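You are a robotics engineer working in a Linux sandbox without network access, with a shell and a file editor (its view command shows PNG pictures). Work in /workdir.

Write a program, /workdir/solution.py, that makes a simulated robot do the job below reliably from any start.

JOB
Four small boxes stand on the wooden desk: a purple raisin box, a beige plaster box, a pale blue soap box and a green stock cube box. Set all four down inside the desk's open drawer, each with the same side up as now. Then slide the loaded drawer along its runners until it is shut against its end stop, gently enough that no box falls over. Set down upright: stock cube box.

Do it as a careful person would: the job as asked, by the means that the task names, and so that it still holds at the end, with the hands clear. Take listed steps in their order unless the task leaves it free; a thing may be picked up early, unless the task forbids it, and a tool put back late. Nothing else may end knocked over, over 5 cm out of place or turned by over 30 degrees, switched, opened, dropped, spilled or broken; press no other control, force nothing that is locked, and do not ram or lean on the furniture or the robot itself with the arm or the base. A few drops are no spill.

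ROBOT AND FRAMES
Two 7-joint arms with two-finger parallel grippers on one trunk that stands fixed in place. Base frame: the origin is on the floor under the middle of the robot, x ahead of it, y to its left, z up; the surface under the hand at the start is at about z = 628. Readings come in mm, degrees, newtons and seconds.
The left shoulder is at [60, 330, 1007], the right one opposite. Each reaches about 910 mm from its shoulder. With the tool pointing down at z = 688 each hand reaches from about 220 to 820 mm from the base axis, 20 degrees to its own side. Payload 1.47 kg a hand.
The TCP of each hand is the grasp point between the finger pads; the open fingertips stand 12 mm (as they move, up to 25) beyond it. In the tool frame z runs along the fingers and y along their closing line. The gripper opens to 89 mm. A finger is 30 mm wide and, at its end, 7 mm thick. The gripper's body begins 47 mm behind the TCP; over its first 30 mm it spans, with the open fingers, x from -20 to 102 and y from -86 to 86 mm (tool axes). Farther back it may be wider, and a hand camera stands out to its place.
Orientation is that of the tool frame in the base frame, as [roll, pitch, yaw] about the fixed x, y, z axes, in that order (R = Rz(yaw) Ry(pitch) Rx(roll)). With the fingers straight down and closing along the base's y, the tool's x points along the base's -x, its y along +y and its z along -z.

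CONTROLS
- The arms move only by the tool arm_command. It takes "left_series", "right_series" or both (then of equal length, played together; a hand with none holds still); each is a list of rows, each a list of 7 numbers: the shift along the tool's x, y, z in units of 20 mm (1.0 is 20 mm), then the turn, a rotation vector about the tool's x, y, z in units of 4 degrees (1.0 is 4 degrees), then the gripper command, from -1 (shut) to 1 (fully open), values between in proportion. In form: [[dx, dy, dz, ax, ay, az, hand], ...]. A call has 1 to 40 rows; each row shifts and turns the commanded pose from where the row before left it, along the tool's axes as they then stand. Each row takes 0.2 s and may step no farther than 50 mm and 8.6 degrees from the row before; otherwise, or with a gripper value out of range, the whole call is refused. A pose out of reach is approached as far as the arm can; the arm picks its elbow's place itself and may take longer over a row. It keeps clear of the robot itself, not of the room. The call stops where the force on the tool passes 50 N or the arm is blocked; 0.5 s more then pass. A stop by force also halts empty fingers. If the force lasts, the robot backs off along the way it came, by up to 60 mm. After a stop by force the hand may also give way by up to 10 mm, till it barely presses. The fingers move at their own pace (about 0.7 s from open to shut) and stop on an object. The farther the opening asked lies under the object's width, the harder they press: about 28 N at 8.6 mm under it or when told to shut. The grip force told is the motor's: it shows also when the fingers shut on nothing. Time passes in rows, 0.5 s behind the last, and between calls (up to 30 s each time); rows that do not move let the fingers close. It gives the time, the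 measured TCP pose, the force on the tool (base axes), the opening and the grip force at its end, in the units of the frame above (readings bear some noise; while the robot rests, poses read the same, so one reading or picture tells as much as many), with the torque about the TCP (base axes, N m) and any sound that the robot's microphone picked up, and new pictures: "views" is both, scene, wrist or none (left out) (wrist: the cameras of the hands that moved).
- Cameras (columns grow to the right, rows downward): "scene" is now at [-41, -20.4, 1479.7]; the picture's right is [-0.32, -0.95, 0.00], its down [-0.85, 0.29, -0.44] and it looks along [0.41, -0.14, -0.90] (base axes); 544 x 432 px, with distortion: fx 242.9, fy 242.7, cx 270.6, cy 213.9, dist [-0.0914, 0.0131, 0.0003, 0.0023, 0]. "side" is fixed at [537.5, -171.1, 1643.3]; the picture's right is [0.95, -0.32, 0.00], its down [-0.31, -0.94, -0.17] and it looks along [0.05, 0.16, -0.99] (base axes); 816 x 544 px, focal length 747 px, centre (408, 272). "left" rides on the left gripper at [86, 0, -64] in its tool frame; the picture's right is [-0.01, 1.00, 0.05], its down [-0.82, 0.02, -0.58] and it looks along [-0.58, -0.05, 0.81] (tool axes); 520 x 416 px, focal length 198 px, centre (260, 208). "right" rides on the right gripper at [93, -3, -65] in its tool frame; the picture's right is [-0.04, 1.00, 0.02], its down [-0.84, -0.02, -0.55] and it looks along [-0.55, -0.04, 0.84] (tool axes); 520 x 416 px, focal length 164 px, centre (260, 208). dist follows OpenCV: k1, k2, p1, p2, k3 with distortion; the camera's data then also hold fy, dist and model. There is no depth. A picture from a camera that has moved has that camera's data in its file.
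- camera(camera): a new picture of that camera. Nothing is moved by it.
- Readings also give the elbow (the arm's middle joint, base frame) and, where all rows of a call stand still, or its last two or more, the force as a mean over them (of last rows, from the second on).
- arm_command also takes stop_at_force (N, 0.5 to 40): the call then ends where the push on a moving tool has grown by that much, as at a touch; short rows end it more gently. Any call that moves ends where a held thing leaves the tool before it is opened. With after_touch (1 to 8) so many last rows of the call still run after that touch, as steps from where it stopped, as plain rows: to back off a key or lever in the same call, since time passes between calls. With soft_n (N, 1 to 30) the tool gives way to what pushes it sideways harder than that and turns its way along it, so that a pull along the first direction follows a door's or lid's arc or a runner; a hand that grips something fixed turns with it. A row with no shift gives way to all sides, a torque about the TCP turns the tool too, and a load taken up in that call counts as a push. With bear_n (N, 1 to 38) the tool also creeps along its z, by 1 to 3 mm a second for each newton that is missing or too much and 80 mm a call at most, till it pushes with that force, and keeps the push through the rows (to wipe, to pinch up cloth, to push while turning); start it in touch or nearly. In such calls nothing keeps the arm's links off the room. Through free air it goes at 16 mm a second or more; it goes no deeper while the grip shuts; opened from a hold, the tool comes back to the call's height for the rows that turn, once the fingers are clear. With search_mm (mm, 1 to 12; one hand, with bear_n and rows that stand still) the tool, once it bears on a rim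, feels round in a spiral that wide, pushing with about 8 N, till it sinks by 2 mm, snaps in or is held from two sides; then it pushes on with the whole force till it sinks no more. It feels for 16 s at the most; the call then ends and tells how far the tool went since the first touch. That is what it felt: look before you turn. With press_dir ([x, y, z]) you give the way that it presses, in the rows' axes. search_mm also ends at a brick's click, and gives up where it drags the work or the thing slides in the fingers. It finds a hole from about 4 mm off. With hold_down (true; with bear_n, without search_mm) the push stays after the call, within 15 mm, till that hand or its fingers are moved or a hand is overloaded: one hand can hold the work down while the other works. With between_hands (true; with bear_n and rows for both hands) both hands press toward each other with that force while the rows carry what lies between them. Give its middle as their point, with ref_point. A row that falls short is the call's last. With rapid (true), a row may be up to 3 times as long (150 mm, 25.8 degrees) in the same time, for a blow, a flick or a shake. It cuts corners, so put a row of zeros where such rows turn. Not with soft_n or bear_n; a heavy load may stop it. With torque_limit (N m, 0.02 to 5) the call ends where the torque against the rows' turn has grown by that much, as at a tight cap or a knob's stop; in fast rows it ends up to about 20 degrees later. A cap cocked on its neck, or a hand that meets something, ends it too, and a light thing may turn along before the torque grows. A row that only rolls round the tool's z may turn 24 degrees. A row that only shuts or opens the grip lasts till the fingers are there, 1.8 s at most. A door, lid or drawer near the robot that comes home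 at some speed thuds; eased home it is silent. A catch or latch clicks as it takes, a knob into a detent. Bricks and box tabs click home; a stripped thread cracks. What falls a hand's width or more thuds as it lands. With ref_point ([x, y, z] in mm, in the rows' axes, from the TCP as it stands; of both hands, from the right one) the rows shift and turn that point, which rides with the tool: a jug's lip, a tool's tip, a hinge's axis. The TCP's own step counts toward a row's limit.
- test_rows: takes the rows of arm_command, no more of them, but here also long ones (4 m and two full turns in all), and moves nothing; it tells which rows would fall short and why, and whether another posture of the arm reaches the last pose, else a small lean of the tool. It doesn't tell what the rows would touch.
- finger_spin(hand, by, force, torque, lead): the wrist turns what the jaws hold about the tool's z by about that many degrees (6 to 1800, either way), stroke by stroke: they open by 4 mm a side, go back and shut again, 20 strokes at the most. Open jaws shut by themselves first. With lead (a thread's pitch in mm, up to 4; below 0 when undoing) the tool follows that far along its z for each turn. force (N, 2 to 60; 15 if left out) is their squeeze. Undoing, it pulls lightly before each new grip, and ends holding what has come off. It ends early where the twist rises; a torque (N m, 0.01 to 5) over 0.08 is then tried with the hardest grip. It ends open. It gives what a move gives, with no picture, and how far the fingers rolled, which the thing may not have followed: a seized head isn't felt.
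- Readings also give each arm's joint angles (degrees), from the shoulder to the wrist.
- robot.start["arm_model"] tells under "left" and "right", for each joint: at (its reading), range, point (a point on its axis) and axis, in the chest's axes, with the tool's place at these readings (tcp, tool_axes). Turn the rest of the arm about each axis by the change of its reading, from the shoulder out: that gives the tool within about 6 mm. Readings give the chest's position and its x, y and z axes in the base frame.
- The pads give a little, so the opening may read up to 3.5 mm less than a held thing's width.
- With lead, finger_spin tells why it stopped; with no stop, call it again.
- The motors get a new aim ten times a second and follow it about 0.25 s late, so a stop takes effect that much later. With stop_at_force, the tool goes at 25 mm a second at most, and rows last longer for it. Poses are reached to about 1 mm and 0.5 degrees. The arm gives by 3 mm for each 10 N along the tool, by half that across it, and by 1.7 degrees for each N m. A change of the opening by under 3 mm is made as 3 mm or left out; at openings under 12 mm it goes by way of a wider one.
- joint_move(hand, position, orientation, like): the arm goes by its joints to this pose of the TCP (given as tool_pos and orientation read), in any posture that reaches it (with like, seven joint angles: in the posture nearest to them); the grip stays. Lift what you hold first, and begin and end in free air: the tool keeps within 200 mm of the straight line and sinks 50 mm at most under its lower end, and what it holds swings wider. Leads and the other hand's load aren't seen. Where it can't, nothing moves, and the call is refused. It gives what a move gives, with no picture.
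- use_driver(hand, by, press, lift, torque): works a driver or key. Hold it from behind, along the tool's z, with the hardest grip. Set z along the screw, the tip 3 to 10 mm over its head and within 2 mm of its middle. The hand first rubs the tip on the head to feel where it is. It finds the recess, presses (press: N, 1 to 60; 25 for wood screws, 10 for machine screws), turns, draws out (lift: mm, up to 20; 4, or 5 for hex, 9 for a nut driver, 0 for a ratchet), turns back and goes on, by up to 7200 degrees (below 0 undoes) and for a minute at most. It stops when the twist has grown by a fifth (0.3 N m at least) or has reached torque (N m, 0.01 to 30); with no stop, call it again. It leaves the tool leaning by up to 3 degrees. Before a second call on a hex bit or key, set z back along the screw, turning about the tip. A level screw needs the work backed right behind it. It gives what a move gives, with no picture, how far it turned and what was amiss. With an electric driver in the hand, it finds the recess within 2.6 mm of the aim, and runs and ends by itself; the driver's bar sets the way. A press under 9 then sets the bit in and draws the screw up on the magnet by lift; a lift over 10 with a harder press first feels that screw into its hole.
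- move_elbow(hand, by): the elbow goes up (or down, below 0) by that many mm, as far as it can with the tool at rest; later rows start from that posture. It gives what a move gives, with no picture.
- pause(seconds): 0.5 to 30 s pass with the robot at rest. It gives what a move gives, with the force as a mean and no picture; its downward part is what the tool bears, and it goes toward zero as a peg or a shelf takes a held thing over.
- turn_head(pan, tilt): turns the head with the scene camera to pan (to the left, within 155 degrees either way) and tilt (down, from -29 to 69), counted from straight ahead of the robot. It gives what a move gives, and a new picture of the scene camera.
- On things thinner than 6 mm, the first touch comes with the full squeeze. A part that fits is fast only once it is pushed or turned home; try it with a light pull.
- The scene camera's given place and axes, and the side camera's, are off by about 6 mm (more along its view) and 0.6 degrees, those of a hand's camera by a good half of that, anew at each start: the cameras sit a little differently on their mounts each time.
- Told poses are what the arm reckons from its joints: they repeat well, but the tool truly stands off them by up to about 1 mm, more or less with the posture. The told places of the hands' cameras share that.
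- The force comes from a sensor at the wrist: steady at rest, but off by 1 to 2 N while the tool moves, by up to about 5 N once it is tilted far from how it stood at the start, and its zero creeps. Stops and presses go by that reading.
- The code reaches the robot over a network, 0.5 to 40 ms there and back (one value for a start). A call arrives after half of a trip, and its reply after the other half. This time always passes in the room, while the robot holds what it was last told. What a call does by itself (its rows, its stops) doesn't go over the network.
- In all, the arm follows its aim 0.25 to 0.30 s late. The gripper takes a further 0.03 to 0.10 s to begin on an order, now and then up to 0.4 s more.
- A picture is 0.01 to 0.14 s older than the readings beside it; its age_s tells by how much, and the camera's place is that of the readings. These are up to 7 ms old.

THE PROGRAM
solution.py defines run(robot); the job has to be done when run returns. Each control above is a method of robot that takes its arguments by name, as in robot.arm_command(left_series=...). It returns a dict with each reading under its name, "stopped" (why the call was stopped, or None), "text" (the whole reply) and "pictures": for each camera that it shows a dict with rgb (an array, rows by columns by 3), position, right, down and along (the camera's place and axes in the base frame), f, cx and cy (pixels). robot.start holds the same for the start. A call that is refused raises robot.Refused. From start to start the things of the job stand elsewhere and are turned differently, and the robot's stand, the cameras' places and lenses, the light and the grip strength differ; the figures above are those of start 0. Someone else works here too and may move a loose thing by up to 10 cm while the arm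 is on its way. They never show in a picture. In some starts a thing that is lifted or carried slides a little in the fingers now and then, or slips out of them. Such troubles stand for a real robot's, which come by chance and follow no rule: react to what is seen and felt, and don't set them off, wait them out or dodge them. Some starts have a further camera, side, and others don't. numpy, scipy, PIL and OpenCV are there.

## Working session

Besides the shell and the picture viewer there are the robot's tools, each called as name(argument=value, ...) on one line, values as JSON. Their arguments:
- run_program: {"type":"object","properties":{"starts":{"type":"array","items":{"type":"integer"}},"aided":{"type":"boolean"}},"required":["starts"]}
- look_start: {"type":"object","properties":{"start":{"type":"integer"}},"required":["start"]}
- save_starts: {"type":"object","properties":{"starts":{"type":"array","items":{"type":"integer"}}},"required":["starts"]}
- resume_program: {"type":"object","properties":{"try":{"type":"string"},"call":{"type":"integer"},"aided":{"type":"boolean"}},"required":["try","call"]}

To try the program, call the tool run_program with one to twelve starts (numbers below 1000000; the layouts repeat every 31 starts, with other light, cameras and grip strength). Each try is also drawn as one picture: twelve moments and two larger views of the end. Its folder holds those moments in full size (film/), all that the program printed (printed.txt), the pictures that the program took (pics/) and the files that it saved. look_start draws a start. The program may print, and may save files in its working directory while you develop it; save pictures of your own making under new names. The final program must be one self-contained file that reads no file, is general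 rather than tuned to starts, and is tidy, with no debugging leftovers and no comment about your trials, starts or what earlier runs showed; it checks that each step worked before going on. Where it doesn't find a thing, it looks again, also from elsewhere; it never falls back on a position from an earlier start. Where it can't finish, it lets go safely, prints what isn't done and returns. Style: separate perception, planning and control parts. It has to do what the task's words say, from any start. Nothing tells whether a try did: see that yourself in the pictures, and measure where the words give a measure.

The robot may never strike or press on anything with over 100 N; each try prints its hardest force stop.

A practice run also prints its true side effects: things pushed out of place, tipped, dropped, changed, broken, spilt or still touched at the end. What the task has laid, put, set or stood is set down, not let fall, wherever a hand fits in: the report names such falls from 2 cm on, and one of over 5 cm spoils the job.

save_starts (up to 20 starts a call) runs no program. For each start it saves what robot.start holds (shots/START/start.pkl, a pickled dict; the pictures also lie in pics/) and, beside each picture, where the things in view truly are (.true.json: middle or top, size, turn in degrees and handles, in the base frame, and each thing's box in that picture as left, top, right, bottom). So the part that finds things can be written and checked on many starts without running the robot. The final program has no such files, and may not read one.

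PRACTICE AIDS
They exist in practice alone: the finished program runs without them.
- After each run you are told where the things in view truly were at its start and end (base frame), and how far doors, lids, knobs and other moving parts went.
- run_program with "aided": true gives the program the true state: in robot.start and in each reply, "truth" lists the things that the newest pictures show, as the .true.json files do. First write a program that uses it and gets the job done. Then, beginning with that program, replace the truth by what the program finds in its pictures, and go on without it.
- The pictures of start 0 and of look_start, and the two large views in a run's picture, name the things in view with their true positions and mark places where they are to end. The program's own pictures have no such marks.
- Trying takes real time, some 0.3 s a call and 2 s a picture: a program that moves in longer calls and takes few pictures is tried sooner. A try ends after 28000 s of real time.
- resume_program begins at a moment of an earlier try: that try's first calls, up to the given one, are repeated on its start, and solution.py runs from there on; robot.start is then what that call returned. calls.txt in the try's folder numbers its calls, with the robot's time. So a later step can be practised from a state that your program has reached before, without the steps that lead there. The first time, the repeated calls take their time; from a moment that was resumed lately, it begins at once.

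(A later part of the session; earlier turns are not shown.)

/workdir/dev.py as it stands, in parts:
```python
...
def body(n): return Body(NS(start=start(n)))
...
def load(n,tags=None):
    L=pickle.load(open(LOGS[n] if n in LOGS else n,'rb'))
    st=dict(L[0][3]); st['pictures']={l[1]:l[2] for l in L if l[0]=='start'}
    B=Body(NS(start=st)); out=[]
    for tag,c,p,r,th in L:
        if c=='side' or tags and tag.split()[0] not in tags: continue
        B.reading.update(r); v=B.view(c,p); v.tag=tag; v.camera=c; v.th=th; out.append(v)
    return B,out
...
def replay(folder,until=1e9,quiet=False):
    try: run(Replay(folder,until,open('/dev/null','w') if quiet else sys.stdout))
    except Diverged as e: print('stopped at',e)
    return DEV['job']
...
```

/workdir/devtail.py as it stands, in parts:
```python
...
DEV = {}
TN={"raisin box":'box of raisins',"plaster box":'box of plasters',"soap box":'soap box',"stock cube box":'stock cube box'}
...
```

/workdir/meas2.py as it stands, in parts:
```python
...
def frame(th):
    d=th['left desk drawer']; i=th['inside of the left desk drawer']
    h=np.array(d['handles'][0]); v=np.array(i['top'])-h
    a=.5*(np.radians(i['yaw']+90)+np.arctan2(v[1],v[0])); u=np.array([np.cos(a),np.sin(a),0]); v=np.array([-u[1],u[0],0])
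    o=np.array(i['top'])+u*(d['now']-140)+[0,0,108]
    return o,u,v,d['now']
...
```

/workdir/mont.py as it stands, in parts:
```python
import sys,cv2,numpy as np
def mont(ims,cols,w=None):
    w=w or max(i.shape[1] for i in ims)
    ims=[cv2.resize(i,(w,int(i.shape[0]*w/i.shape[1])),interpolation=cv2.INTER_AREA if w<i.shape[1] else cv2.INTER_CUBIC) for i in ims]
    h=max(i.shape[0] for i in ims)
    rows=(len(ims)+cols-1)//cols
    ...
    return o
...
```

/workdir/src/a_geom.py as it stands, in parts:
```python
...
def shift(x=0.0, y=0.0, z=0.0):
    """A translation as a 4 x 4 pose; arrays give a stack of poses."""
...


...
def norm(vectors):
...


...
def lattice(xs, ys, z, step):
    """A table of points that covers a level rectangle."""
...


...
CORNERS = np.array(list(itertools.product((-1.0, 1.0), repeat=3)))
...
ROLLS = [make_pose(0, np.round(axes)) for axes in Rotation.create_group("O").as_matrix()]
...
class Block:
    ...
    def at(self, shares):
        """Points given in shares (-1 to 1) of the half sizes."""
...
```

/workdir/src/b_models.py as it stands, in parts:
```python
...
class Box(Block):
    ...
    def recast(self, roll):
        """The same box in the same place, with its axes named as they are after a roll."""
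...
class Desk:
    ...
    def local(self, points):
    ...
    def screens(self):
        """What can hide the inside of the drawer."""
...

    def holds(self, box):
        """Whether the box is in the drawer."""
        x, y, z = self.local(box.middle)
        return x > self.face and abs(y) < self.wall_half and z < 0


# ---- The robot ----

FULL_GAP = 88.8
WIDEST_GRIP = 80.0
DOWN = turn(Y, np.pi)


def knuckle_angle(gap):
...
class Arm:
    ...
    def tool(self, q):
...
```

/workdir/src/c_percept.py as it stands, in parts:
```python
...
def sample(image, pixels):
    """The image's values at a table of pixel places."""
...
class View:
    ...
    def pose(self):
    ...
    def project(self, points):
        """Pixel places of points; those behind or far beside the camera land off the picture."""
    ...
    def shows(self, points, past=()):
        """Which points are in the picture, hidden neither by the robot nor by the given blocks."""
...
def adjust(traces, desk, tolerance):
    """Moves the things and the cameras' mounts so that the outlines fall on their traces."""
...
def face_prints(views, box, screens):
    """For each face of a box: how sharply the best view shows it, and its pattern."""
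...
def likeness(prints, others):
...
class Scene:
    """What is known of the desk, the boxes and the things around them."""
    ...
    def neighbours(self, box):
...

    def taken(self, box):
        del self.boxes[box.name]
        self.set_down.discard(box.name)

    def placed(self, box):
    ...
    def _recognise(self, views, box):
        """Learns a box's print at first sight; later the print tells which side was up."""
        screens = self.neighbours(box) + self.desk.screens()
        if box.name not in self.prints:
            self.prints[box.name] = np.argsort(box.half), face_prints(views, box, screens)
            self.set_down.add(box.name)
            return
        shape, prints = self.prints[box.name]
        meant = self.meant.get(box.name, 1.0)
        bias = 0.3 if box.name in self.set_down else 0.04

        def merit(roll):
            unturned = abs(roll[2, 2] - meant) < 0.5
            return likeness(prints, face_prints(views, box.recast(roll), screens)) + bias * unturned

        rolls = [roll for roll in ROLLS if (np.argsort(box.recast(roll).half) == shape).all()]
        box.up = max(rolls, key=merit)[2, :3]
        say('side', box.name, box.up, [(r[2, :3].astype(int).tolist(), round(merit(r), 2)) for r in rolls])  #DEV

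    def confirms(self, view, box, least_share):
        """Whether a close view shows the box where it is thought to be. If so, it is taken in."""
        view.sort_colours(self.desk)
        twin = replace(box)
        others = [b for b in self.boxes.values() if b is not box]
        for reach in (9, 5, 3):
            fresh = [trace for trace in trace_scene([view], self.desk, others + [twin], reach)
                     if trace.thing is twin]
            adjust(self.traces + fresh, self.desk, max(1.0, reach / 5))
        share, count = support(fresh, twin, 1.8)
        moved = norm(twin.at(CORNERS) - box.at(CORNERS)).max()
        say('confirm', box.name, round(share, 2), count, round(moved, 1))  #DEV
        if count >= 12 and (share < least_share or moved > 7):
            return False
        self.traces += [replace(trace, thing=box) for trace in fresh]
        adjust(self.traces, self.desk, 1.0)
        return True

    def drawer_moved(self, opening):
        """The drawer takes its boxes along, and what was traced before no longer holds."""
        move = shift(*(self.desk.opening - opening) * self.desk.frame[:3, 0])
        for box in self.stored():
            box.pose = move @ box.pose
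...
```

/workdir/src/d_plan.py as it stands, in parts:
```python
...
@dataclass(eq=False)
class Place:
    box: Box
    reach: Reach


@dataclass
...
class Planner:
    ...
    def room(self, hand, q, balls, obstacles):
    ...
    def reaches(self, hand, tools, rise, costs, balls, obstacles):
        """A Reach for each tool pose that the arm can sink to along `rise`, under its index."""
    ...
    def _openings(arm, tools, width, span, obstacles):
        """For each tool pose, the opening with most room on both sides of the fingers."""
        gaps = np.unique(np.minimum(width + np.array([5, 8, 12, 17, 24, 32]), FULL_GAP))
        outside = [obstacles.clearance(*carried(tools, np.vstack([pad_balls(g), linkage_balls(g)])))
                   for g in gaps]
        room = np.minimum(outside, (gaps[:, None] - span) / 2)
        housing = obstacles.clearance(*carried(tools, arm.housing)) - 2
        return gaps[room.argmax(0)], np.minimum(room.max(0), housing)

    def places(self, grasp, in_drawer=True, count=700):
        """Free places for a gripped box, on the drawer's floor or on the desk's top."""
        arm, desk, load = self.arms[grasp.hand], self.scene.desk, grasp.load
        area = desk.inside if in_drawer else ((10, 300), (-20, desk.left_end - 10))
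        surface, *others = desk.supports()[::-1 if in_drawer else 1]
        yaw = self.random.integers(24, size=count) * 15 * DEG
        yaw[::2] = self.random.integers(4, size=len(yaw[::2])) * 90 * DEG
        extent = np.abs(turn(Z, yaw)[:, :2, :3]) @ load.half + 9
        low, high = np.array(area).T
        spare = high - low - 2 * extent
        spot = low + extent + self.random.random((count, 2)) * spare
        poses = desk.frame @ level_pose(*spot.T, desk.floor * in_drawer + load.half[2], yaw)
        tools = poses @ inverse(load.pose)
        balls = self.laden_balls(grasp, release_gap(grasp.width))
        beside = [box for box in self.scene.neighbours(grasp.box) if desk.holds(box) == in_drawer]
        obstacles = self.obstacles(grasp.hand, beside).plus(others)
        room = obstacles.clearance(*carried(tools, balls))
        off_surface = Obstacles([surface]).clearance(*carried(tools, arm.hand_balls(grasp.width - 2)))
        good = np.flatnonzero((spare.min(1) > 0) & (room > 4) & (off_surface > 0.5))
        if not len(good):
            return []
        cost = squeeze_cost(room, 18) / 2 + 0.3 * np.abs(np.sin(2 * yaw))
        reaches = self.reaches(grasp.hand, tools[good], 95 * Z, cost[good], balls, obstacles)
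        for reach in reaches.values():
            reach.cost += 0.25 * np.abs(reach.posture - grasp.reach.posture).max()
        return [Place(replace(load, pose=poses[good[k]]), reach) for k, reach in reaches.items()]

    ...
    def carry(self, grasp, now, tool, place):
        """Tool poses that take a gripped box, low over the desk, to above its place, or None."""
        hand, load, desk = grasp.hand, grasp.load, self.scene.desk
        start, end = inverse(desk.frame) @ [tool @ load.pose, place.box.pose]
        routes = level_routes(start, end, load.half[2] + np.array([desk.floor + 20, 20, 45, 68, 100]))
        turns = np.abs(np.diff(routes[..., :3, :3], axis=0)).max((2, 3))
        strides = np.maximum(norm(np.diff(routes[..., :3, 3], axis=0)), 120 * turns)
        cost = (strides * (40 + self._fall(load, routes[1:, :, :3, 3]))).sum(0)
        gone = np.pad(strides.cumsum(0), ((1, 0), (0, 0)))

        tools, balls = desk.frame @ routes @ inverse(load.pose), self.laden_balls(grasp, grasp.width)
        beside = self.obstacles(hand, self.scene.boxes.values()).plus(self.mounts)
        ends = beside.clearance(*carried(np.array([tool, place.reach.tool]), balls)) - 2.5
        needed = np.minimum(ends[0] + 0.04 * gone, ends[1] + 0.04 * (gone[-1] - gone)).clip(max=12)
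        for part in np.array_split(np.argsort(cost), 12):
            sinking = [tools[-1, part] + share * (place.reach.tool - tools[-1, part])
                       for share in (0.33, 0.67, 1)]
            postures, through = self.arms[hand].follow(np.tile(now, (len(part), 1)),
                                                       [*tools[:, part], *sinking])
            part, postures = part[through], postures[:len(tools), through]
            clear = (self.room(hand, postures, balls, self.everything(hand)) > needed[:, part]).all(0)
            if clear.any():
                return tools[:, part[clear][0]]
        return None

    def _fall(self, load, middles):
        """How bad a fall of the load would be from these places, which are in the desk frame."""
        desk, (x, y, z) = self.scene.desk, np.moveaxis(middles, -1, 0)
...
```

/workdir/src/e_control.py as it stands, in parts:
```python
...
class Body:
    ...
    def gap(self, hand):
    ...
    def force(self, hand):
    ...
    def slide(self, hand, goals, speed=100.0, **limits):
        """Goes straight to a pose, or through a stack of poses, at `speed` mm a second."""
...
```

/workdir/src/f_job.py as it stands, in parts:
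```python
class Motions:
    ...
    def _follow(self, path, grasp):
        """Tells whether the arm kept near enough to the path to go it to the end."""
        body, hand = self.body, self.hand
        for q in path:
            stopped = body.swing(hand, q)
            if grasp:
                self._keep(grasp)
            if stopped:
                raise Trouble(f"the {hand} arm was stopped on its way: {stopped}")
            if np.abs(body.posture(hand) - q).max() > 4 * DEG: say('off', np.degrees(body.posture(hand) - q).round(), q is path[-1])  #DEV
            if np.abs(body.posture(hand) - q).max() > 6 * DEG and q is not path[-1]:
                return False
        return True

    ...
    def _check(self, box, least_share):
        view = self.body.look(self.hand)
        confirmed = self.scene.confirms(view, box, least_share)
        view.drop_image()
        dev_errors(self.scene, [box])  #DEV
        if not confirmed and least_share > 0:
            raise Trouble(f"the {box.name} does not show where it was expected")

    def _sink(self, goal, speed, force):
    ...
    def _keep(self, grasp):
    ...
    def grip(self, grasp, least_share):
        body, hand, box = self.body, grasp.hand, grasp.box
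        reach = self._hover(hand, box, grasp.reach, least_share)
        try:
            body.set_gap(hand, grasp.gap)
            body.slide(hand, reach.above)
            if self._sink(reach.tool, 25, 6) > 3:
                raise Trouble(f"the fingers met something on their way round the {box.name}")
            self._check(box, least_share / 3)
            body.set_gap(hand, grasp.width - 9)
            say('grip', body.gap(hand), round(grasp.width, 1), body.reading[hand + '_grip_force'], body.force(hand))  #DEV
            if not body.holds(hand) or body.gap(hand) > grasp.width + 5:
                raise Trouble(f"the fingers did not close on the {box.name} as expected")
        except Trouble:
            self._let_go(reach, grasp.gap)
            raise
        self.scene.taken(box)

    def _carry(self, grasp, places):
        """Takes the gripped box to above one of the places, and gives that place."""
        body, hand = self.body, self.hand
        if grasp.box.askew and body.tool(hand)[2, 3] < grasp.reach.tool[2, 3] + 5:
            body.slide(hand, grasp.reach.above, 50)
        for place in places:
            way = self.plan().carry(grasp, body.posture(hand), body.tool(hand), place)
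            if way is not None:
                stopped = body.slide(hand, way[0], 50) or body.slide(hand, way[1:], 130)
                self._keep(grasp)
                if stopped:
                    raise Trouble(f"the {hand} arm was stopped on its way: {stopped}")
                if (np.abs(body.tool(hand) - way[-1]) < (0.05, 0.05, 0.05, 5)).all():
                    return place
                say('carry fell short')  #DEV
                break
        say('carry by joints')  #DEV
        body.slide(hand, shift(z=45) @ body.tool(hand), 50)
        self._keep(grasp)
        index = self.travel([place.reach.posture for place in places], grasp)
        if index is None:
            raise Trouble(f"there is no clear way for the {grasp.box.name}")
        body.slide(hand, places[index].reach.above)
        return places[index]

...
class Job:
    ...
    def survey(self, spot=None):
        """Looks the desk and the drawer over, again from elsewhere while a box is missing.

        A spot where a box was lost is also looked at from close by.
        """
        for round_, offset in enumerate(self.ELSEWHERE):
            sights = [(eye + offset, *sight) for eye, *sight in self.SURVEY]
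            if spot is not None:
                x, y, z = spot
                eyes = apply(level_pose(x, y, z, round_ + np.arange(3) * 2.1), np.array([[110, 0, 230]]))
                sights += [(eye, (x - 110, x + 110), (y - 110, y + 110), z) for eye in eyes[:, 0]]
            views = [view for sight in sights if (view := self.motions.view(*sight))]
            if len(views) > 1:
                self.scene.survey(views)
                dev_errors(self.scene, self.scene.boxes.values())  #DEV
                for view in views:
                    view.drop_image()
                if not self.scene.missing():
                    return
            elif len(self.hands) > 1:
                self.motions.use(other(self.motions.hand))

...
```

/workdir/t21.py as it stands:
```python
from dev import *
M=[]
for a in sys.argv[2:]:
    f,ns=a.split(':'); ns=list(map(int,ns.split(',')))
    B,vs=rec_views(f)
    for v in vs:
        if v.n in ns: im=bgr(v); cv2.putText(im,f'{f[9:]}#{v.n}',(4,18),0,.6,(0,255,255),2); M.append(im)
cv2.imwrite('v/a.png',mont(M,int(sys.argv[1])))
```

View /workdir/v/a.png

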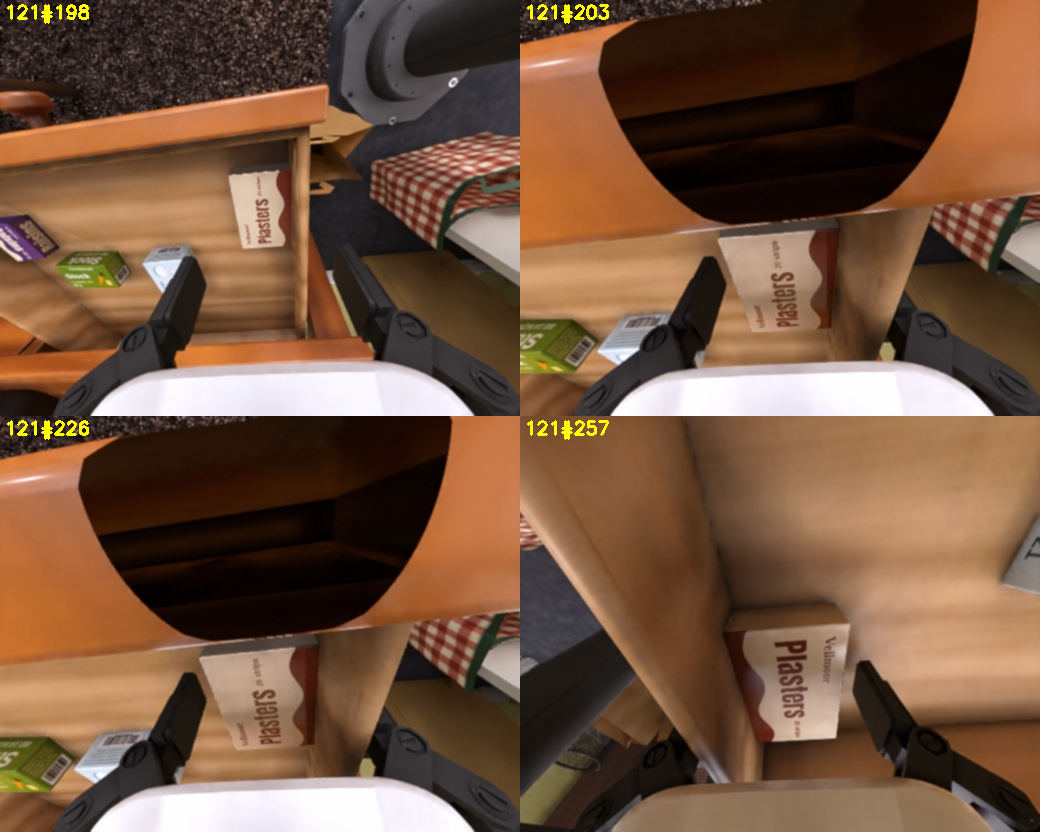

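```bash
cd /workdir && python t21.py 2 008_start108:218,223,228,235 && python t20.py 008_start108 216 233
```

```text
216 joint_move 368.1 [-53.3  72.6  22.9] [-179.9   13.8 -113.8] 88.8 0.2 [-0.1, -0.1, 0.6] 0 
219 arm_command 371.0 [-53.4  72.4  22.9] [ 179.8   14.1 -113.7] 82.0 0.0 [-0.2, 0.2, 0.7] 2 
220 arm_command 372.0 [-33.7  71.8  16.8] [-179.9   13.7 -113.7] 82.0 0.1 [-0.4, -0.1, 0.8] 2 
221 arm_command 376.4 [-33.4  71.8 -77.2] [-179.6   14.1 -113.6] 82.0 0.0 [-0.1, 0.2, 0.7] 19 
224 arm_command 380.0 [-33.6  71.5 -76.6] [-179.7   14.1 -113.6] 46.1 16.4 [-1.2, -0.6, 5.6] 2 
225 arm_command 383.3 [-37.4  72.6  48.7] [ 179.8   13.6 -113.9] 46.1 17.0 [-3.4, -2.5, -2.0] 13 
226 arm_command 391.1 [ 90.6 155.   55.2] [-179.9   14.4 -133.2] 46.1 16.9 [-0.7, -0.9, 3.6] 36 
229 arm_command 393.3 [ 90.8 155.7  55.1] [ 179.9   14.7 -133.3] 46.1 16.6 [-0.3, 0.1, -0.1] 3 stopped in row 3 (left hand): the force on the tool changed by as much as was asked; the commanded p
230 arm_command 396.2 [ 93.3 155.5  47.9] [-179.8   14.4 -133.2] 46.1 16.5 [-0.1, -0.1, 0.1] 24 stopped in row 12 (left hand): the force on the tool changed by as much as was asked; the commanded 
231 arm_command 397.4 [ 93.4 155.6  47.9] [-179.8   14.4 -133.2] 62.4 0.0 [-0.3, 0.0, 1.0] 2 
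232 arm_command 399.4 [ 87.3 157.5 126. ] [-179.9   14.2 -133.3] 62.4 0.2 [-0.1, 0.3, 0.6] 7 
233 arm_command 400.6 [ 87.3 157.5 126. ] [-179.9   14.2 -133.3] 88.8 0.1 [-0.1, 0.2, 0.7] 2 
```

View /workdir/v/a.png

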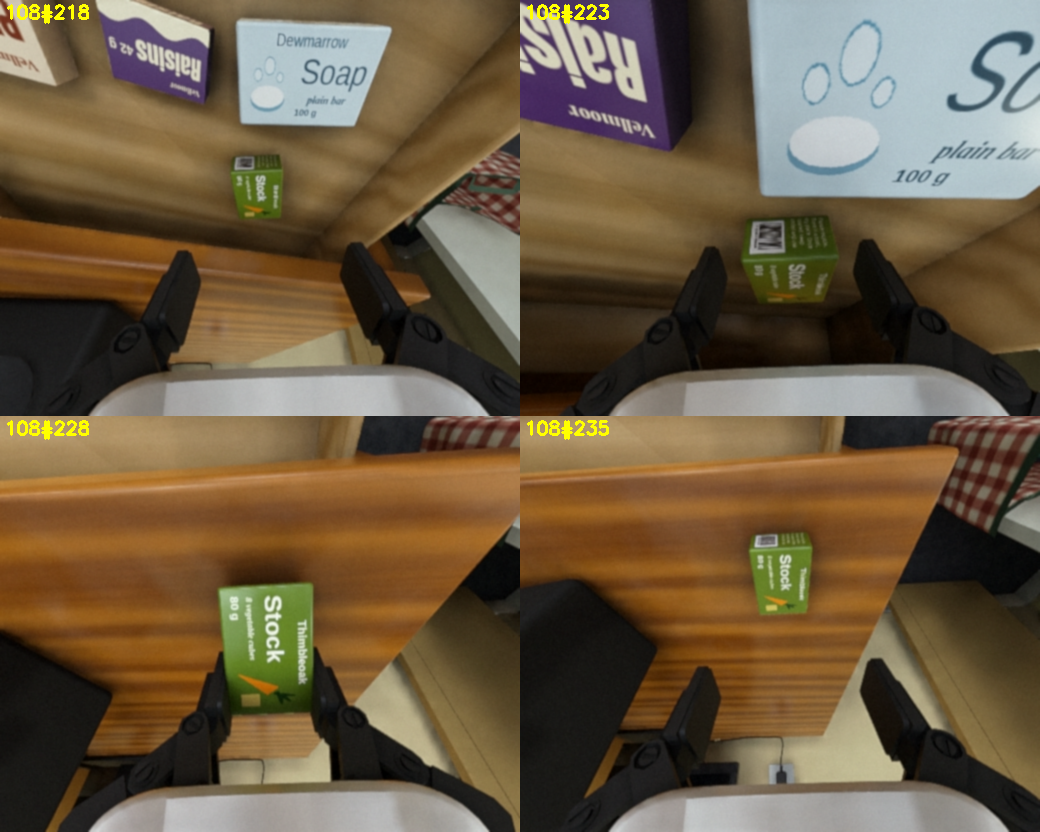

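```bash
cd /workdir && ls runs/008_start108 runs/008_start108/film | head -40; cat runs/008_start108/printed.txt; tail -5 runs/008_start108/calls.txt; grep -rl "dropped" runs/00[78]* | head
```

```text
runs/008_start108:
calls.txt
film
film.png
pics
printed.txt
rec.pkl
say.txt
solution.py

runs/008_start108/film:
00_0s.png
01_26s.png
02_52s.png
03_75s.png
04_110s.png
05_145s.png
06_175s.png
07_224s.png
08_277s.png
09_344s.png
10_427s.png
11_510s.png
Looking again, as the plaster box slipped out of the fingers.
Looking again, as the stock cube box slipped out of the fingers.
Looking again, as the raisin box slipped out of the fingers.
Looking again, as the soap box slipped out of the fingers.
Looking again, as the stock cube box does not show where it was expected.
All four boxes are in the shut drawer.
291 506.2 s pause
292 506.2 s camera
293 507.5 s arm_command
294 508.8 s joint_move
295 510.3 s joint_move
runs/008_start108/solution.py
runs/008_start121/solution.py
```

```bash
cd /workdir && cat > t22.py <<'E'
from dev import *
# collect the inputs of _recognise and confirms in replays
import copy
out={}
for f in sys.argv[1:]:
    L=[]
    orig=Scene._recognise; origc=Scene.confirms
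    def lite(v):
        w=copy.copy(v); w.mount=copy.copy(v.mount); w.shares=None; return w
    def rec(self,views,box):
        L.append(('rec',[lite(v) for v in views],replace(box),[replace(b) for b in self.neighbours(box)]+self.desk.screens(),dict(DEV['th'].get(TN[box.name],{}))))
        return orig(self,views,box)
    def con(self,view,box,ls):
        r=origc(self,view,box,ls)
        if r: L.append(('con',[lite(view)],replace(box),[replace(b) for b in self.neighbours(box)]+self.desk.screens(),dict(DEV['th'].get(TN[box.name],{}))))
        return r
    Scene._recognise=rec; Scene.confirms=con
    replay(f,quiet=True,until=300)
    Scene._recognise=orig; Scene.confirms=origc
    pickle.dump(L,open(f'v/prints_{f}.pkl','wb')); print(f,[(k,b.name[:3]) for k,_,b,_,_ in L])
E
(python t22.py 008_start108 & python t22.py 008_start121; wait); nproc
```

```text
stopped at 26
008_start108 [('rec', 'rai'), ('rec', 'pla'), ('rec', 'soa'), ('rec', 'sto'), ('con', 'pla'), ('con', 'pla')]
stopped at 25
008_start121 [('rec', 'rai'), ('rec', 'pla'), ('rec', 'soa'), ('rec', 'sto'), ('con', 'pla'), ('con', 'pla')]
2
```

```bash
cd /workdir && sed -i "s|^import copy|import copy\nexec(open('devdrop.py').read().replace('dev_drop','_dd'));import dev;dev.dev_drop=_dd|" t22.py && (python t22.py 008_start108 & python t22.py 008_start121; wait); ls -la v/*.pkl
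```

```text
Looking again, as the plaster box slipped out of the fingers.
Looking again, as the stock cube box slipped out of the fingers.
Looking again, as the raisin box slipped out of the fingers.
Looking again, as the soap box slipped out of the fingers.
Looking again, as the stock cube box does not show where it was expected.
All four boxes are in the shut drawer.
008_start108 [('rec', 'rai'), ('rec', 'pla'), ('rec', 'soa'), ('rec', 'sto'), ('con', 'pla'), ('con', 'pla'), ('rec', 'pla'), ('con', 'sto'), ('con', 'sto'), ('rec', 'sto'), ('con', 'rai'), ('con', 'rai'), ('rec', 'rai'), ('con', 'rai'), ('con', 'rai'), ('con', 'rai'), ('con', 'pla'), ('con', 'pla'), ('con', 'pla'), ('con', 'soa'), ('con', 'soa'), ('rec', 'soa'), ('con', 'soa'), ('con', 'soa'), ('con', 'soa'), ('con', 'sto'), ('con', 'sto'), ('rec', 'sto'), ('con', 'sto'), ('con', 'sto'), ('con', 'sto')]
Looking again, as the plaster box slipped out of the fingers.
Looking again, as the soap box slipped out of the fingers.
Looking again, as the stock cube box slipped out of the fingers.
Looking again, as the raisin box slipped out of the fingers.
Looking again, as the fingers did not close on the plaster box as expected.
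Looking again, as the plaster box slipped out of the fingers.
Looking again, as the plaster box slipped out of the fingers.
stopped at 301
008_start121 [('rec', 'rai'), ('rec', 'pla'), ('rec', 'soa'), ('rec', 'sto'), ('con', 'pla'), ('con', 'pla'), ('rec', 'pla'), ('con', 'soa'), ('con', 'soa'), ('rec', 'soa'), ('con', 'soa'), ('con', 'soa'), ('con', 'soa'), ('con', 'sto'), ('con', 'sto'), ('rec', 'sto'), ('con', 'rai'), ('con', 'rai'), ('rec', 'rai'), ('con', 'rai'), ('con', 'rai'), ('con', 'rai'), ('con', 'pla'), ('con', 'pla'), ('con', 'pla'), ('con', 'pla'), ('rec', 'pla'), ('con', 'pla'), ('con', 'pla'), ('rec', 'pla'), ('con', 'sto'), ('con', 'sto')]
-rw-r--r-- 1 agent agent   4315979 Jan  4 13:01 v/col.pkl
-rw-r--r-- 1 agent agent 287662993 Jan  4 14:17 v/prints_008_start108.pkl
-rw-r--r-- 1 agent agent 337440393 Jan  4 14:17 v/prints_008_start121.pkl
```

```bash
cd /workdir && cat > t23.py <<'E'
from dev import *
import __main__, dev
def fp(views, box, screens, W=(0,0,1), s0=1.5, s1=14, floor=.02):
    face, prints = lattice((-0.8, 0.8), (-0.8, 0.8), 1, 0.04), []
    for axis, side in itertools.product(range(3), (-1, 1)):
        points = box.at(np.roll(face * (1, 1, side), axis + 1, -1))
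        best = 0.0, np.zeros(face.shape)
        for view in views:
            sight = view.eye - points.mean((0, 1))
            facing = side * box.pose[:3, axis] @ sight / norm(sight)
            sharpness = (facing - 0.2) * min(view.focal[0] / norm(sight), 1)
            if sharpness > best[0] and view.shows(points, screens).mean() > 0.85:
                light = sample(view.tones, view.project(points))*W
                cells = np.r_[25 / np.roll(box.half, -axis - 1)[:2],0]
                pattern = ndimage.gaussian_filter(light, s0 * cells) - ndimage.gaussian_filter(light, s1 * cells)
                best = sharpness, pattern / np.hypot(pattern.std(), floor)
        prints.append(best)
    return prints
D={f:pickle.load(open(f'v/prints_{f}.pkl','rb')) for f in ('008_start108','008_start121')}
rows=[]
for close in (0,1):
  for W,s0,s1 in [((0,0,1.73),1.5,14),((1,1,1),1.5,14),((3,1,1),1.5,14),((3,1,1),2.5,14),((3,1,1),2,8),((5,1,1),2,14),((3,.5,1),2,20)]:
    o=f'{close} {W} {s0} {s1}: '
    for f,L in D.items():
        P={}; seen=Counter()
        for k,vs,b,sc,th in L:
            if b.name not in P: P[b.name]=np.argsort(b.half),fp(vs,b,sc,W,s0,s1); continue
            if k=='con':
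                if close and not seen[b.name]: P[b.name]=P[b.name][0],[max(p,q,key=lambda x:x[0]) for p,q in zip(P[b.name][1],fp(vs,b,sc,W,s0,s1))]
                continue
            seen[b.name]+=1
            shape,pr=P[b.name]
            rolls=[r for r in ROLLS if (np.argsort(b.recast(r).half)==shape).all()]
            sc_=[(likeness(pr,fp(vs,b.recast(r),sc,W,s0,s1)),r[2,:3].sum()) for r in rolls]
            want=1 if abs(rolls[0][2,2])>.5 else -1
            m=max(s for s,u in sc_ if u==want)-max(s for s,u in sc_ if u!=want)
            o+=f'{b.name[:3]} {m:.2f} '
    print(o)
# pictures of faces for the stock cube
M=[]
for f,L in D.items():
    for k,vs,b,sc,th in L:
        if b.name[:3]!='sto': continue
        face=lattice((-1,1),(-1,1),1,0.02); row=[]
        for axis,side in itertools.product(range(3),(-1,1)):
            pts=b.at(np.roll(face*(1,1,side),axis+1,-1)); best=0,np.zeros(face.shape,np.uint8)
            for v in vs:
                s=v.eye-pts.mean((0,1)); sh=(side*b.pose[:3,axis]@s/norm(s)-.2)*min(v.focal[0]/norm(s),1)
                if sh>best[0] and v.shows(pts,sc).mean()>.85: best=sh,np.clip(sample(v.rgb,v.project(pts))[...,::-1],0,255).astype(np.uint8).copy()
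            cv2.putText(best[1],f'{k} {best[0]:.2f}',(2,10),0,.35,(255,255,255)); row.append(best[1])
        M.append(np.hstack(row))
n=(len(M)+1)//2; M+= [M[0]*0]*(2*n-len(M))
cv2.imwrite('v/a.png',np.hstack([np.vstack(M[:n]),np.vstack(M[n:])]))
E
python t23.py
```

```text
0 (0, 0, 1.73) 1.5 14: pla 0.21 sto 0.08 rai 0.23 soa 0.30 sto 0.11 pla 0.24 soa 0.18 sto 0.03 rai 0.20 pla 0.16 pla 0.16 
0 (1, 1, 1) 1.5 14: pla 0.20 sto 0.10 rai 0.25 soa 0.24 sto 0.18 pla 0.22 soa 0.11 sto 0.02 rai 0.22 pla 0.14 pla 0.16 
0 (3, 1, 1) 1.5 14: pla 0.21 sto 0.08 rai 0.23 soa 0.29 sto 0.16 pla 0.21 soa 0.15 sto 0.01 rai 0.21 pla 0.13 pla 0.17 
0 (3, 1, 1) 2.5 14: pla 0.21 sto 0.09 rai 0.24 soa 0.27 sto 0.17 pla 0.22 soa 0.12 sto 0.01 rai 0.21 pla 0.15 pla 0.18 
0 (3, 1, 1) 2 8: pla 0.21 sto 0.06 rai 0.22 soa 0.22 sto 0.12 pla 0.21 soa 0.09 sto 0.00 rai 0.21 pla 0.10 pla 0.15 
0 (5, 1, 1) 2 14: pla 0.22 sto 0.06 rai 0.23 soa 0.32 sto 0.15 pla 0.22 soa 0.17 sto -0.01 rai 0.20 pla 0.14 pla 0.18 
0 (3, 0.5, 1) 2 20: pla 0.21 sto 0.08 rai 0.23 soa 0.29 sto 0.17 pla 0.22 soa 0.15 sto -0.00 rai 0.19 pla 0.15 pla 0.18 
1 (0, 0, 1.73) 1.5 14: pla 0.35 sto 0.06 rai 0.33 soa 0.29 sto 0.15 pla 0.36 soa 0.32 sto 0.01 rai 0.31 pla 0.24 pla 0.25 
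1 (1, 1, 1) 1.5 14: pla 0.34 sto 0.11 rai 0.34 soa 0.24 sto 0.21 pla 0.32 soa 0.21 sto 0.01 rai 0.35 pla 0.21 pla 0.24 
1 (3, 1, 1) 1.5 14: pla 0.34 sto 0.10 rai 0.31 soa 0.29 sto 0.18 pla 0.33 soa 0.29 sto -0.00 rai 0.33 pla 0.20 pla 0.27 
1 (3, 1, 1) 2.5 14: pla 0.35 sto 0.12 rai 0.32 soa 0.27 sto 0.19 pla 0.34 soa 0.25 sto -0.00 rai 0.33 pla 0.24 pla 0.29 
1 (3, 1, 1) 2 8: pla 0.31 sto 0.07 rai 0.29 soa 0.23 sto 0.13 pla 0.32 soa 0.19 sto -0.00 rai 0.32 pla 0.15 pla 0.25 
1 (5, 1, 1) 2 14: pla 0.34 sto 0.11 rai 0.29 soa 0.33 sto 0.16 pla 0.34 soa 0.34 sto -0.02 rai 0.32 pla 0.22 pla 0.29 
1 (3, 0.5, 1) 2 20: pla 0.34 sto 0.12 rai 0.30 soa 0.28 sto 0.19 pla 0.34 soa 0.30 sto -0.01 rai 0.30 pla 0.24 pla 0.29 
```

View /workdir/v/a.png

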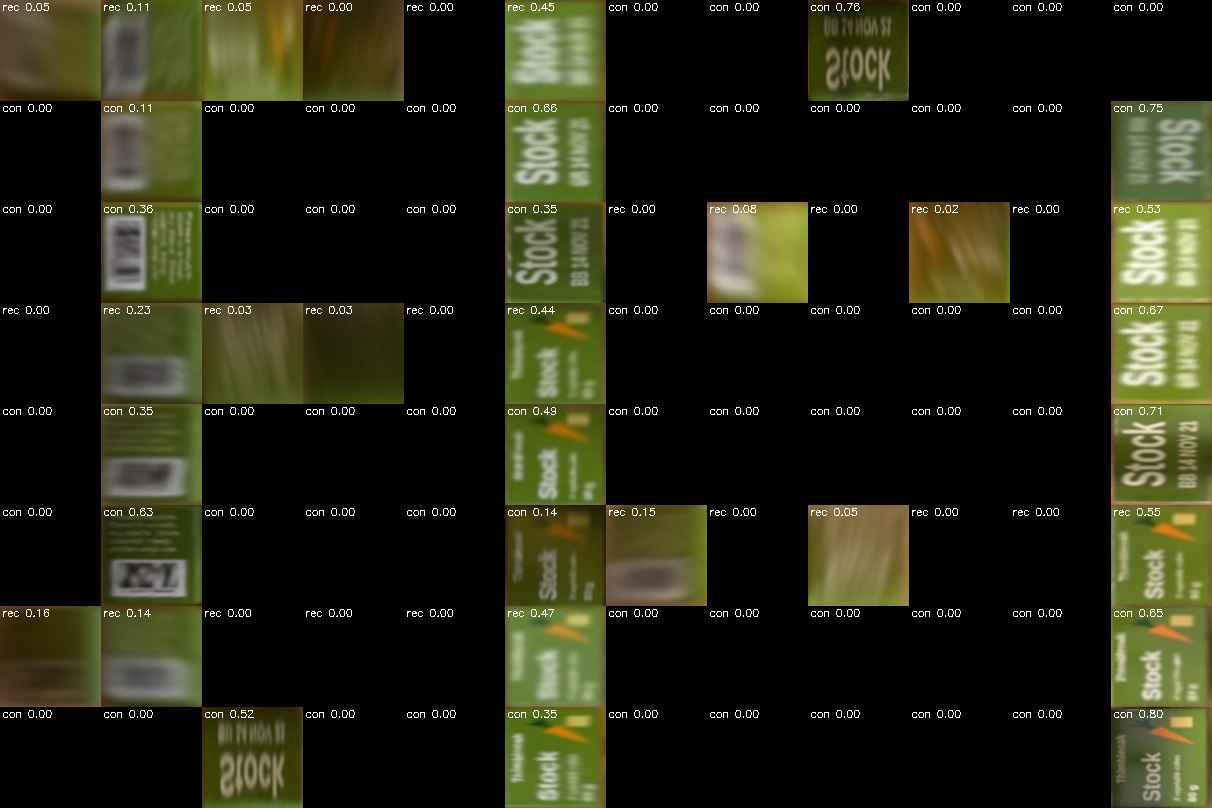

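```bash
cd /workdir && rm v/prints_*.pkl; grep -h -B3 -A3 "TROUBLE" runs/00[67]_*/say.txt | cut -c1-150 | head -90
```

```text
[19 #12] plan raisin box left cost 0.0 tilt 0 room 16.0 gap 74
[26 #15] confirm raisin box 0.59 37 1.9
[26 #15]   err rai 1.1/0
[26 #15] TROUBLE the raisin box does not show where it was expected
[39 #26] survey [('pla', 0.78, 97, 'old'), ('rai', 0.84, 79, 'old'), ('soa', 0.81, 124, 'old'), ('sto', 0.95, 60, 'old')]
[39 #26]   err pla 1.5/1 rai 1.0/0 soa 0.7/0 sto 1.3/0
[39 #26] plan raisin box left cost 0.0 tilt 0 room 16.0 gap 74
--
[155 #105] confirm plaster box 0.63 52 3.3
[155 #105]   err pla 0.9/1
[157 #106] grip 57.1 65.4 0.4 [-0.5  0.2  2.2]
[160 #108] TROUBLE the fingers did not close on the plaster box as expected
[171 #119] survey [('rai', 0.83, 76, 'old'), ('sto', 0.91, 79, 'old'), ('soa', 0.79, 81, 'old'), ('pla', 0.85, 92, 'new')]
[171 #119]   err rai 0.7/-0 sto 1.6/-0 soa 0.8/0 pla 1.1/0
[171 #119] drag plaster box left [-100.6   44.5    0. ] [ 0.6 -0.1 -0.8]
--
[136 #86]   err pla 1.1/0
[142 #91] confirm plaster box 0.58 36 9.2
[142 #91]   err pla 1.1/0
[145 #93] TROUBLE the plaster box does not show where it was expected
[160 #106] survey [('pla', 0.88, 81, 'old'), ('sto', 0.75, 65, 'old'), ('soa', 0.91, 75, 'old'), ('rai', 0.78, 55, 'old')]
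[160 #106]   err pla 1.6/0 sto 1.2/0 soa 2.4/0 rai 2.4/-0
[160 #106] plan plaster box right cost 0.1 tilt 7 room 9.6 gap 89
--
[21 #16] plan plaster box left cost 0.0 tilt 0 room 12.3 gap 89
[29 #19] confirm plaster box 0.55 42 2.9
[29 #19]   err pla 0.9/0
[29 #19] TROUBLE the plaster box does not show where it was expected
[42 #29] survey [('pla', 0.86, 106, 'old'), ('rai', 0.97, 106, 'old'), ('soa', 0.91, 123, 'old'), ('sto', 0.94, 83, 'old')]
[42 #29]   err pla 1.0/0 rai 0.9/0 soa 1.2/-0 sto 0.4/-1
[42 #29] plan plaster box left cost 0.0 tilt 0 room 12.6 gap 89
--
[71 #46] set 1.5 [-0.1 -0.2  0.2] 61.2
[76 #51] confirm plaster box 1.0 42 7.8
[76 #51]   err pla 1.1/1
[76 #51] TROUBLE the plaster box does not show where it was expected
[82 #56] off [-8.  0.  8. -0. -0. -0.  0.] True
[88 #62] survey [('rai', 0.96, 75, 'old'), ('soa', 0.88, 81, 'old'), ('sto', 0.94, 64, 'old'), ('pla', 0.63, 83, 'old')]
[88 #62]   err rai 0.9/0 soa 1.3/-0 sto 0.4/-1 pla 2.1/0
--
[26 #17]   err sto 1.2/0
[34 #22] confirm stock cube box 0.0 54 4.0
[34 #22]   err sto 91.1/2
[37 #23] TROUBLE the stock cube box does not show where it was expected
[46 #33] survey [('pla', 0.74, 123, 'old'), ('rai', 0.97, 79, 'old'), ('soa', 0.81, 124, 'old'), ('sto', 0.94, 106, 'new')]
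[46 #33]   err pla 1.2/-0 rai 0.9/-0 soa 1.1/-0 sto 0.9/0
[46 #33] plan raisin box left cost 0.0 tilt 0 room 16.0 gap 74
--
[53 #36]   err rai 0.8/-0
[60 #41] confirm raisin box 0.27 49 2.4
[60 #41]   err rai 0.8/-0
[62 #42] TROUBLE the raisin box does not show where it was expected
[73 #52] survey [('pla', 0.71, 122, 'old'), ('rai', 0.97, 78, 'old'), ('soa', 0.81, 124, 'old'), ('sto', 0.94, 108, 'old')]
[73 #52]   err pla 1.1/-0 rai 0.7/-0 soa 1.1/-0 sto 1.0/-0
[73 #52] plan raisin box left cost 0.0 tilt 0 room 16.0 gap 74
--
[178 #117] plan plaster box left cost 0.0 tilt 0 room 11.8 gap 89
[182 #120] confirm plaster box 0.53 36 0.9
[182 #120]   err pla 0.6/-0
[182 #120] TROUBLE the plaster box does not show where it was expected
[193 #130] survey [('soa', 0.9, 125, 'old'), ('rai', 0.93, 58, 'old'), ('sto', 0.9, 48, 'old'), ('pla', 0.75, 101, 'old')]
[193 #130]   err soa 0.9/-0 rai 0.9/-0 sto 0.5/1 pla 0.6/-0
[193 #130] plan plaster box left cost 0.0 tilt 0 room 11.7 gap 89
--
[240 #162] grip 56.1 56.3 23.6 [-0.6  0.1 -0.2]
[244 #164] STOP joint_move stopped (left hand): the held thing left the tool; the commanded pose is now the measured one
[244 #164] HEARD heard: thud
[244 #164] TROUBLE the soap box slipped out of the fingers
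[255 #174] survey [('rai', 0.65, 62, 'old'), ('sto', 0.9, 51, 'old'), ('pla', 0.25, 89, 'old')]
[255 #174]   err rai 1.0/0 sto 0.6/1 pla 10.6/0
[266 #183] off [ 5.  0. -5. -0. -1. -0.  0.] True
--
[34 #22] confirm stock cube box 1.0 54 2.2
[34 #22]   err sto 0.7/-0
[35 #23] grip 27.9 29.6 18.6 [-0.5  0.2  0.3]
[37 #24] TROUBLE the stock cube box slipped out of the fingers
[44 #29] off [-9. -0.  9. -0. -0.  0.  0.] True
[49 #35] survey [('pla', 0.74, 108, 'old'), ('rai', 0.78, 79, 'old'), ('soa', 0.91, 125, 'old'), ('sto', 0.98, 106, 'new')]
[49 #35]   err pla 0.7/-0 rai 1.4/0 soa 1.1/0 sto 1.0/0 TILT90
```

```bash
cd /workdir && cat > t24.py <<'E'
import pickle,glob,sys,numpy as np
np.set_printoptions(precision=0,suppress=True)
for f in sorted(glob.glob(f'runs/{sys.argv[1]}*/rec.pkl')):
    F=open(f,'rb'); th={}; n=-1
    while True:
        try: c,a,r=pickle.load(F)
        except EOFError: break
        n+=1; t=r.get('truth') or []
        for x in (t['things'] if isinstance(t,dict) else t):
            if 'centre' not in x: continue
            o=th.get(x['name']); th[x['name']]=x,n
            if o:
                d=np.array(x['centre'])-o[0]['centre']
                if np.hypot(*d[:2])>6 and abs(d[2])<5 and 'drawer' not in x['name'] and (x['centre'][2]>700 or 'box' not in x['name']): print(f[5:17],x['name'],o[1],n,d,'hands',[int(np.linalg.norm(np.array(r[h+'_tool_pos'])-o[0]['centre'])) for h in ('left','right')])
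E
python t24.py 00
```

```text
006_start14/ box of plasters 89 90 [ 6. -3.  0.] hands [35, 1033]
006_start26/ box of plasters 105 106 [ 7. -2.  0.] hands [37, 809]
006_start26/ box of plasters 125 126 [-99.  43.   0.] hands [118, 816]
007_start102 sealed water cup 95 95 [77. -4.  0.] hands [1686, 430]
007_start102 sealed water cup 95 107 [-77.   4.   0.] hands [1713, 458]
007_start102 sealed water cup 118 118 [77. -4.  0.] hands [1686, 440]
007_start102 sealed water cup 118 119 [-77.   4.   0.] hands [1712, 384]
007_start102 sealed water cup 119 119 [77. -4.  0.] hands [1686, 344]
007_start102 sealed water cup 119 119 [-81. -78.   0.] hands [1712, 384]
007_start102 sealed water cup 119 119 [158.  74.   0.] hands [1764, 409]
007_start102 sealed water cup 119 119 [-81. -78.   0.] hands [1742, 434]
007_start102 box of plasters 123 124 [-6. -5.  2.] hands [1387, 17]
007_start103 box of plasters 39 40 [ -82. -160.   -4.] hands [179, 699]
007_start104 stock cube box 19 20 [90. 11.  0.] hands [17, 1108]
007_start104 box of plasters 105 106 [-101.  -24.    0.] hands [113, 1022]
007_start104 box of plasters 140 141 [ 81. -59.   4.] hands [101, 946]
007_start94/ soap box 97 98 [-20.   0.   4.] hands [45, 1042]
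007_start96/ box of raisins 26 27 [ -66. -190.   -1.] hands [1014, 202]
007_start96/ box of plasters 99 100 [-237.   99.   -2.] hands [1204, 252]
007_start97/ soap box 115 116 [49. 39.  1.] hands [57, 945]
007_start98/ box of raisins 45 46 [  36. -220.   -4.] hands [523, 223]
007_start98/ soap box 67 68 [-20.   0.   3.] hands [714, 34]
007_start98/ stock cube box 96 97 [-112.  -94.    2.] hands [665, 157]
008_start108 box of plasters 24 25 [-113. -387.    0.] hands [403, 1176]
008_start108 stock cube box 62 63 [-110. -203.    1.] hands [231, 1113]
008_start108 box of raisins 97 98 [  41. -292.    2.] hands [295, 1127]
008_start108 box of plasters 153 154 [-31.  31.   1.] hands [44, 782]
008_start108 soap box 173 174 [-228.  -52.   -1.] hands [226, 994]
008_start108 stock cube box 255 256 [  94. -252.    2.] hands [290, 1074]
008_start121 soap box 57 58 [ -57. -116.   -3.] hands [731, 130]
008_start121 box of raisins 149 150 [ -63. -395.   -3.] hands [695, 396]
008_start121 stock cube box 292 293 [-108.  -33.   -4.] hands [868, 98]
```

```bash
cd /workdir && python - <<'E'
import re
def sub(f,a,b,n=1):
    s=open(f).read(); assert s.count(a)==n,(f,a,s.count(a)); open(f,'w').write(s.replace(a,b))
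P='src/d_plan.py'; C='src/c_percept.py'; J='src/f_job.py'; M='src/b_models.py'
sub(P,"room = np.minimum(outside, (gaps[:, None] - span) / 2)","room = np.minimum(np.minimum.accumulate(outside), (gaps[:, None] - span) / 2)")
sub(P,'''class Place:
    box: Box
    reach: Reach
''','''class Place:
    box: Box
    reach: Reach
    room: float
''')
sub(P,'''        return [Place(replace(load, pose=poses[good[k]]), reach) for k, reach in reaches.items()]''',
'''        return [Place(replace(load, pose=poses[good[k]]), reach, room[good[k]])
                for k, reach in reaches.items()]''')
sub(P,"np.array([desk.floor + 20, 20, 45, 68, 100])","np.array([desk.floor + 20, 36, 48, 68, 100])")
sub(P,'''            if clear.any():
                return tools[:, part[clear][0]]
''','''            if clear.any():
                way = tools[:, part[clear][0]]
                low = shift(z=42) @ place.reach.tool
                roomy = place.room > 12 and way[-1, 2, 3] > low[2, 3]
                return np.array([*way, low]) if roomy else way
''')
sub(M,'''    def holds(self, box):
        """Whether the box is in the drawer."""
        x, y, z = self.local(box.middle)
        return x > self.face and abs(y) < self.wall_half and z < 0
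''','''    def holds(self, box):
        """Whether the box is in the drawer."""
        x, y, z = self.local(box.middle)
        return x > self.face and abs(y) < self.wall_half and z < 0

    def shuts_over(self, box):
        return self.holds(box) and self.local(box.at(CORNERS))[:, 2].max() < self.wall_top + 10

    def way_out(self, box):
        """The shift that takes a box in the drawer from under the top, so that it can rise."""
        under = max(self.local(box.at(CORNERS))[:, 0].max() + 6, 0) * self.holds(box)
        return min(under, 4) * Z - under * self.frame[:3, 0]
''')
sub(C,'''    def taken(self, box):
        del self.boxes[box.name]
        self.set_down.discard(box.name)
''','''    def lost(self, box):
        del self.boxes[box.name]

    def taken(self, box):
        self.lost(box)
        self.set_down.discard(box.name)
''')
sub(C,'''        screens = self.neighbours(box) + self.desk.screens()
        if box.name not in self.prints:
            self.prints[box.name] = np.argsort(box.half), face_prints(views, box, screens)
            self.set_down.add(box.name)
            return
        shape, prints = self.prints[box.name]
''','''        screens = self.neighbours(box) + self.desk.screens()
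        if box.name not in self.prints:
            self.prints[box.name] = box, face_prints(views, box, screens)
            self.set_down.add(box.name)
            return
        first, prints = self.prints[box.name]
''')
sub(C,'''        rolls = [roll for roll in ROLLS if (np.argsort(box.recast(roll).half) == shape).all()]
''','''        rolls = [roll for roll in ROLLS
                 if (np.argsort(box.recast(roll).half) == np.argsort(first.half)).all()]
''')
sub(C,'''        adjust(self.traces, self.desk, 1.0)
        return True
''','''        adjust(self.traces, self.desk, 1.0)
        first, prints = self.prints[box.name]
        if first is box:
            closer = face_prints([view], box, others)
            prints[:] = [max(pair, key=lambda face: face[0]) for pair in zip(prints, closer)]
        return True
''')
sub(C,'''        twin = replace(box)
        others = [b for b in self.boxes.values() if b is not box]
''','''        twin, others = replace(box), self.neighbours(box)
''')
sub(J,'''        if not confirmed and least_share > 0:
''','''        if not confirmed and least_share > 0:
            self.scene.lost(box)
''')
sub(J,'''            if not body.holds(hand) or body.gap(hand) > grasp.width + 5:
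''','''            jammed = norm((body.force(hand) - unloaded)[:2]) > 8
            if jammed or not body.holds(hand) or body.gap(hand) > grasp.width + 4:
''')
sub(J,'''            self._check(box, least_share / 3)
''','''            self._check(box, least_share / 3)
            unloaded = body.force(hand)
''')
sub(J,'''        self.scene.taken(box)

''','''        self.scene.taken(box)
        way_out = self.scene.desk.way_out(box)
        if way_out.any():
            body.slide(hand, shift(*way_out) @ body.tool(hand), 25, stop_at_force=10)
        if box.askew:
            body.slide(hand, shift(*way_out) @ reach.above, 25, stop_at_force=10)

''')
sub(J,'''        if grasp.box.askew and body.tool(hand)[2, 3] < grasp.reach.tool[2, 3] + 5:
            body.slide(hand, grasp.reach.above, 50)
''','''        self._keep(grasp)
''')
sub(J,"np.array([[110, 0, 230]])","np.array([[140, 0, 215]])")
E
grep -n "def load_drawer" -A50 src/f_job.py | head -5
```

```text
291:    def load_drawer(self):
292-        """Stores box after box, till a survey shows them all in the drawer."""
293-        scene, spot = self.scene, None
294-        for _ in range(14):
295-            try:
```

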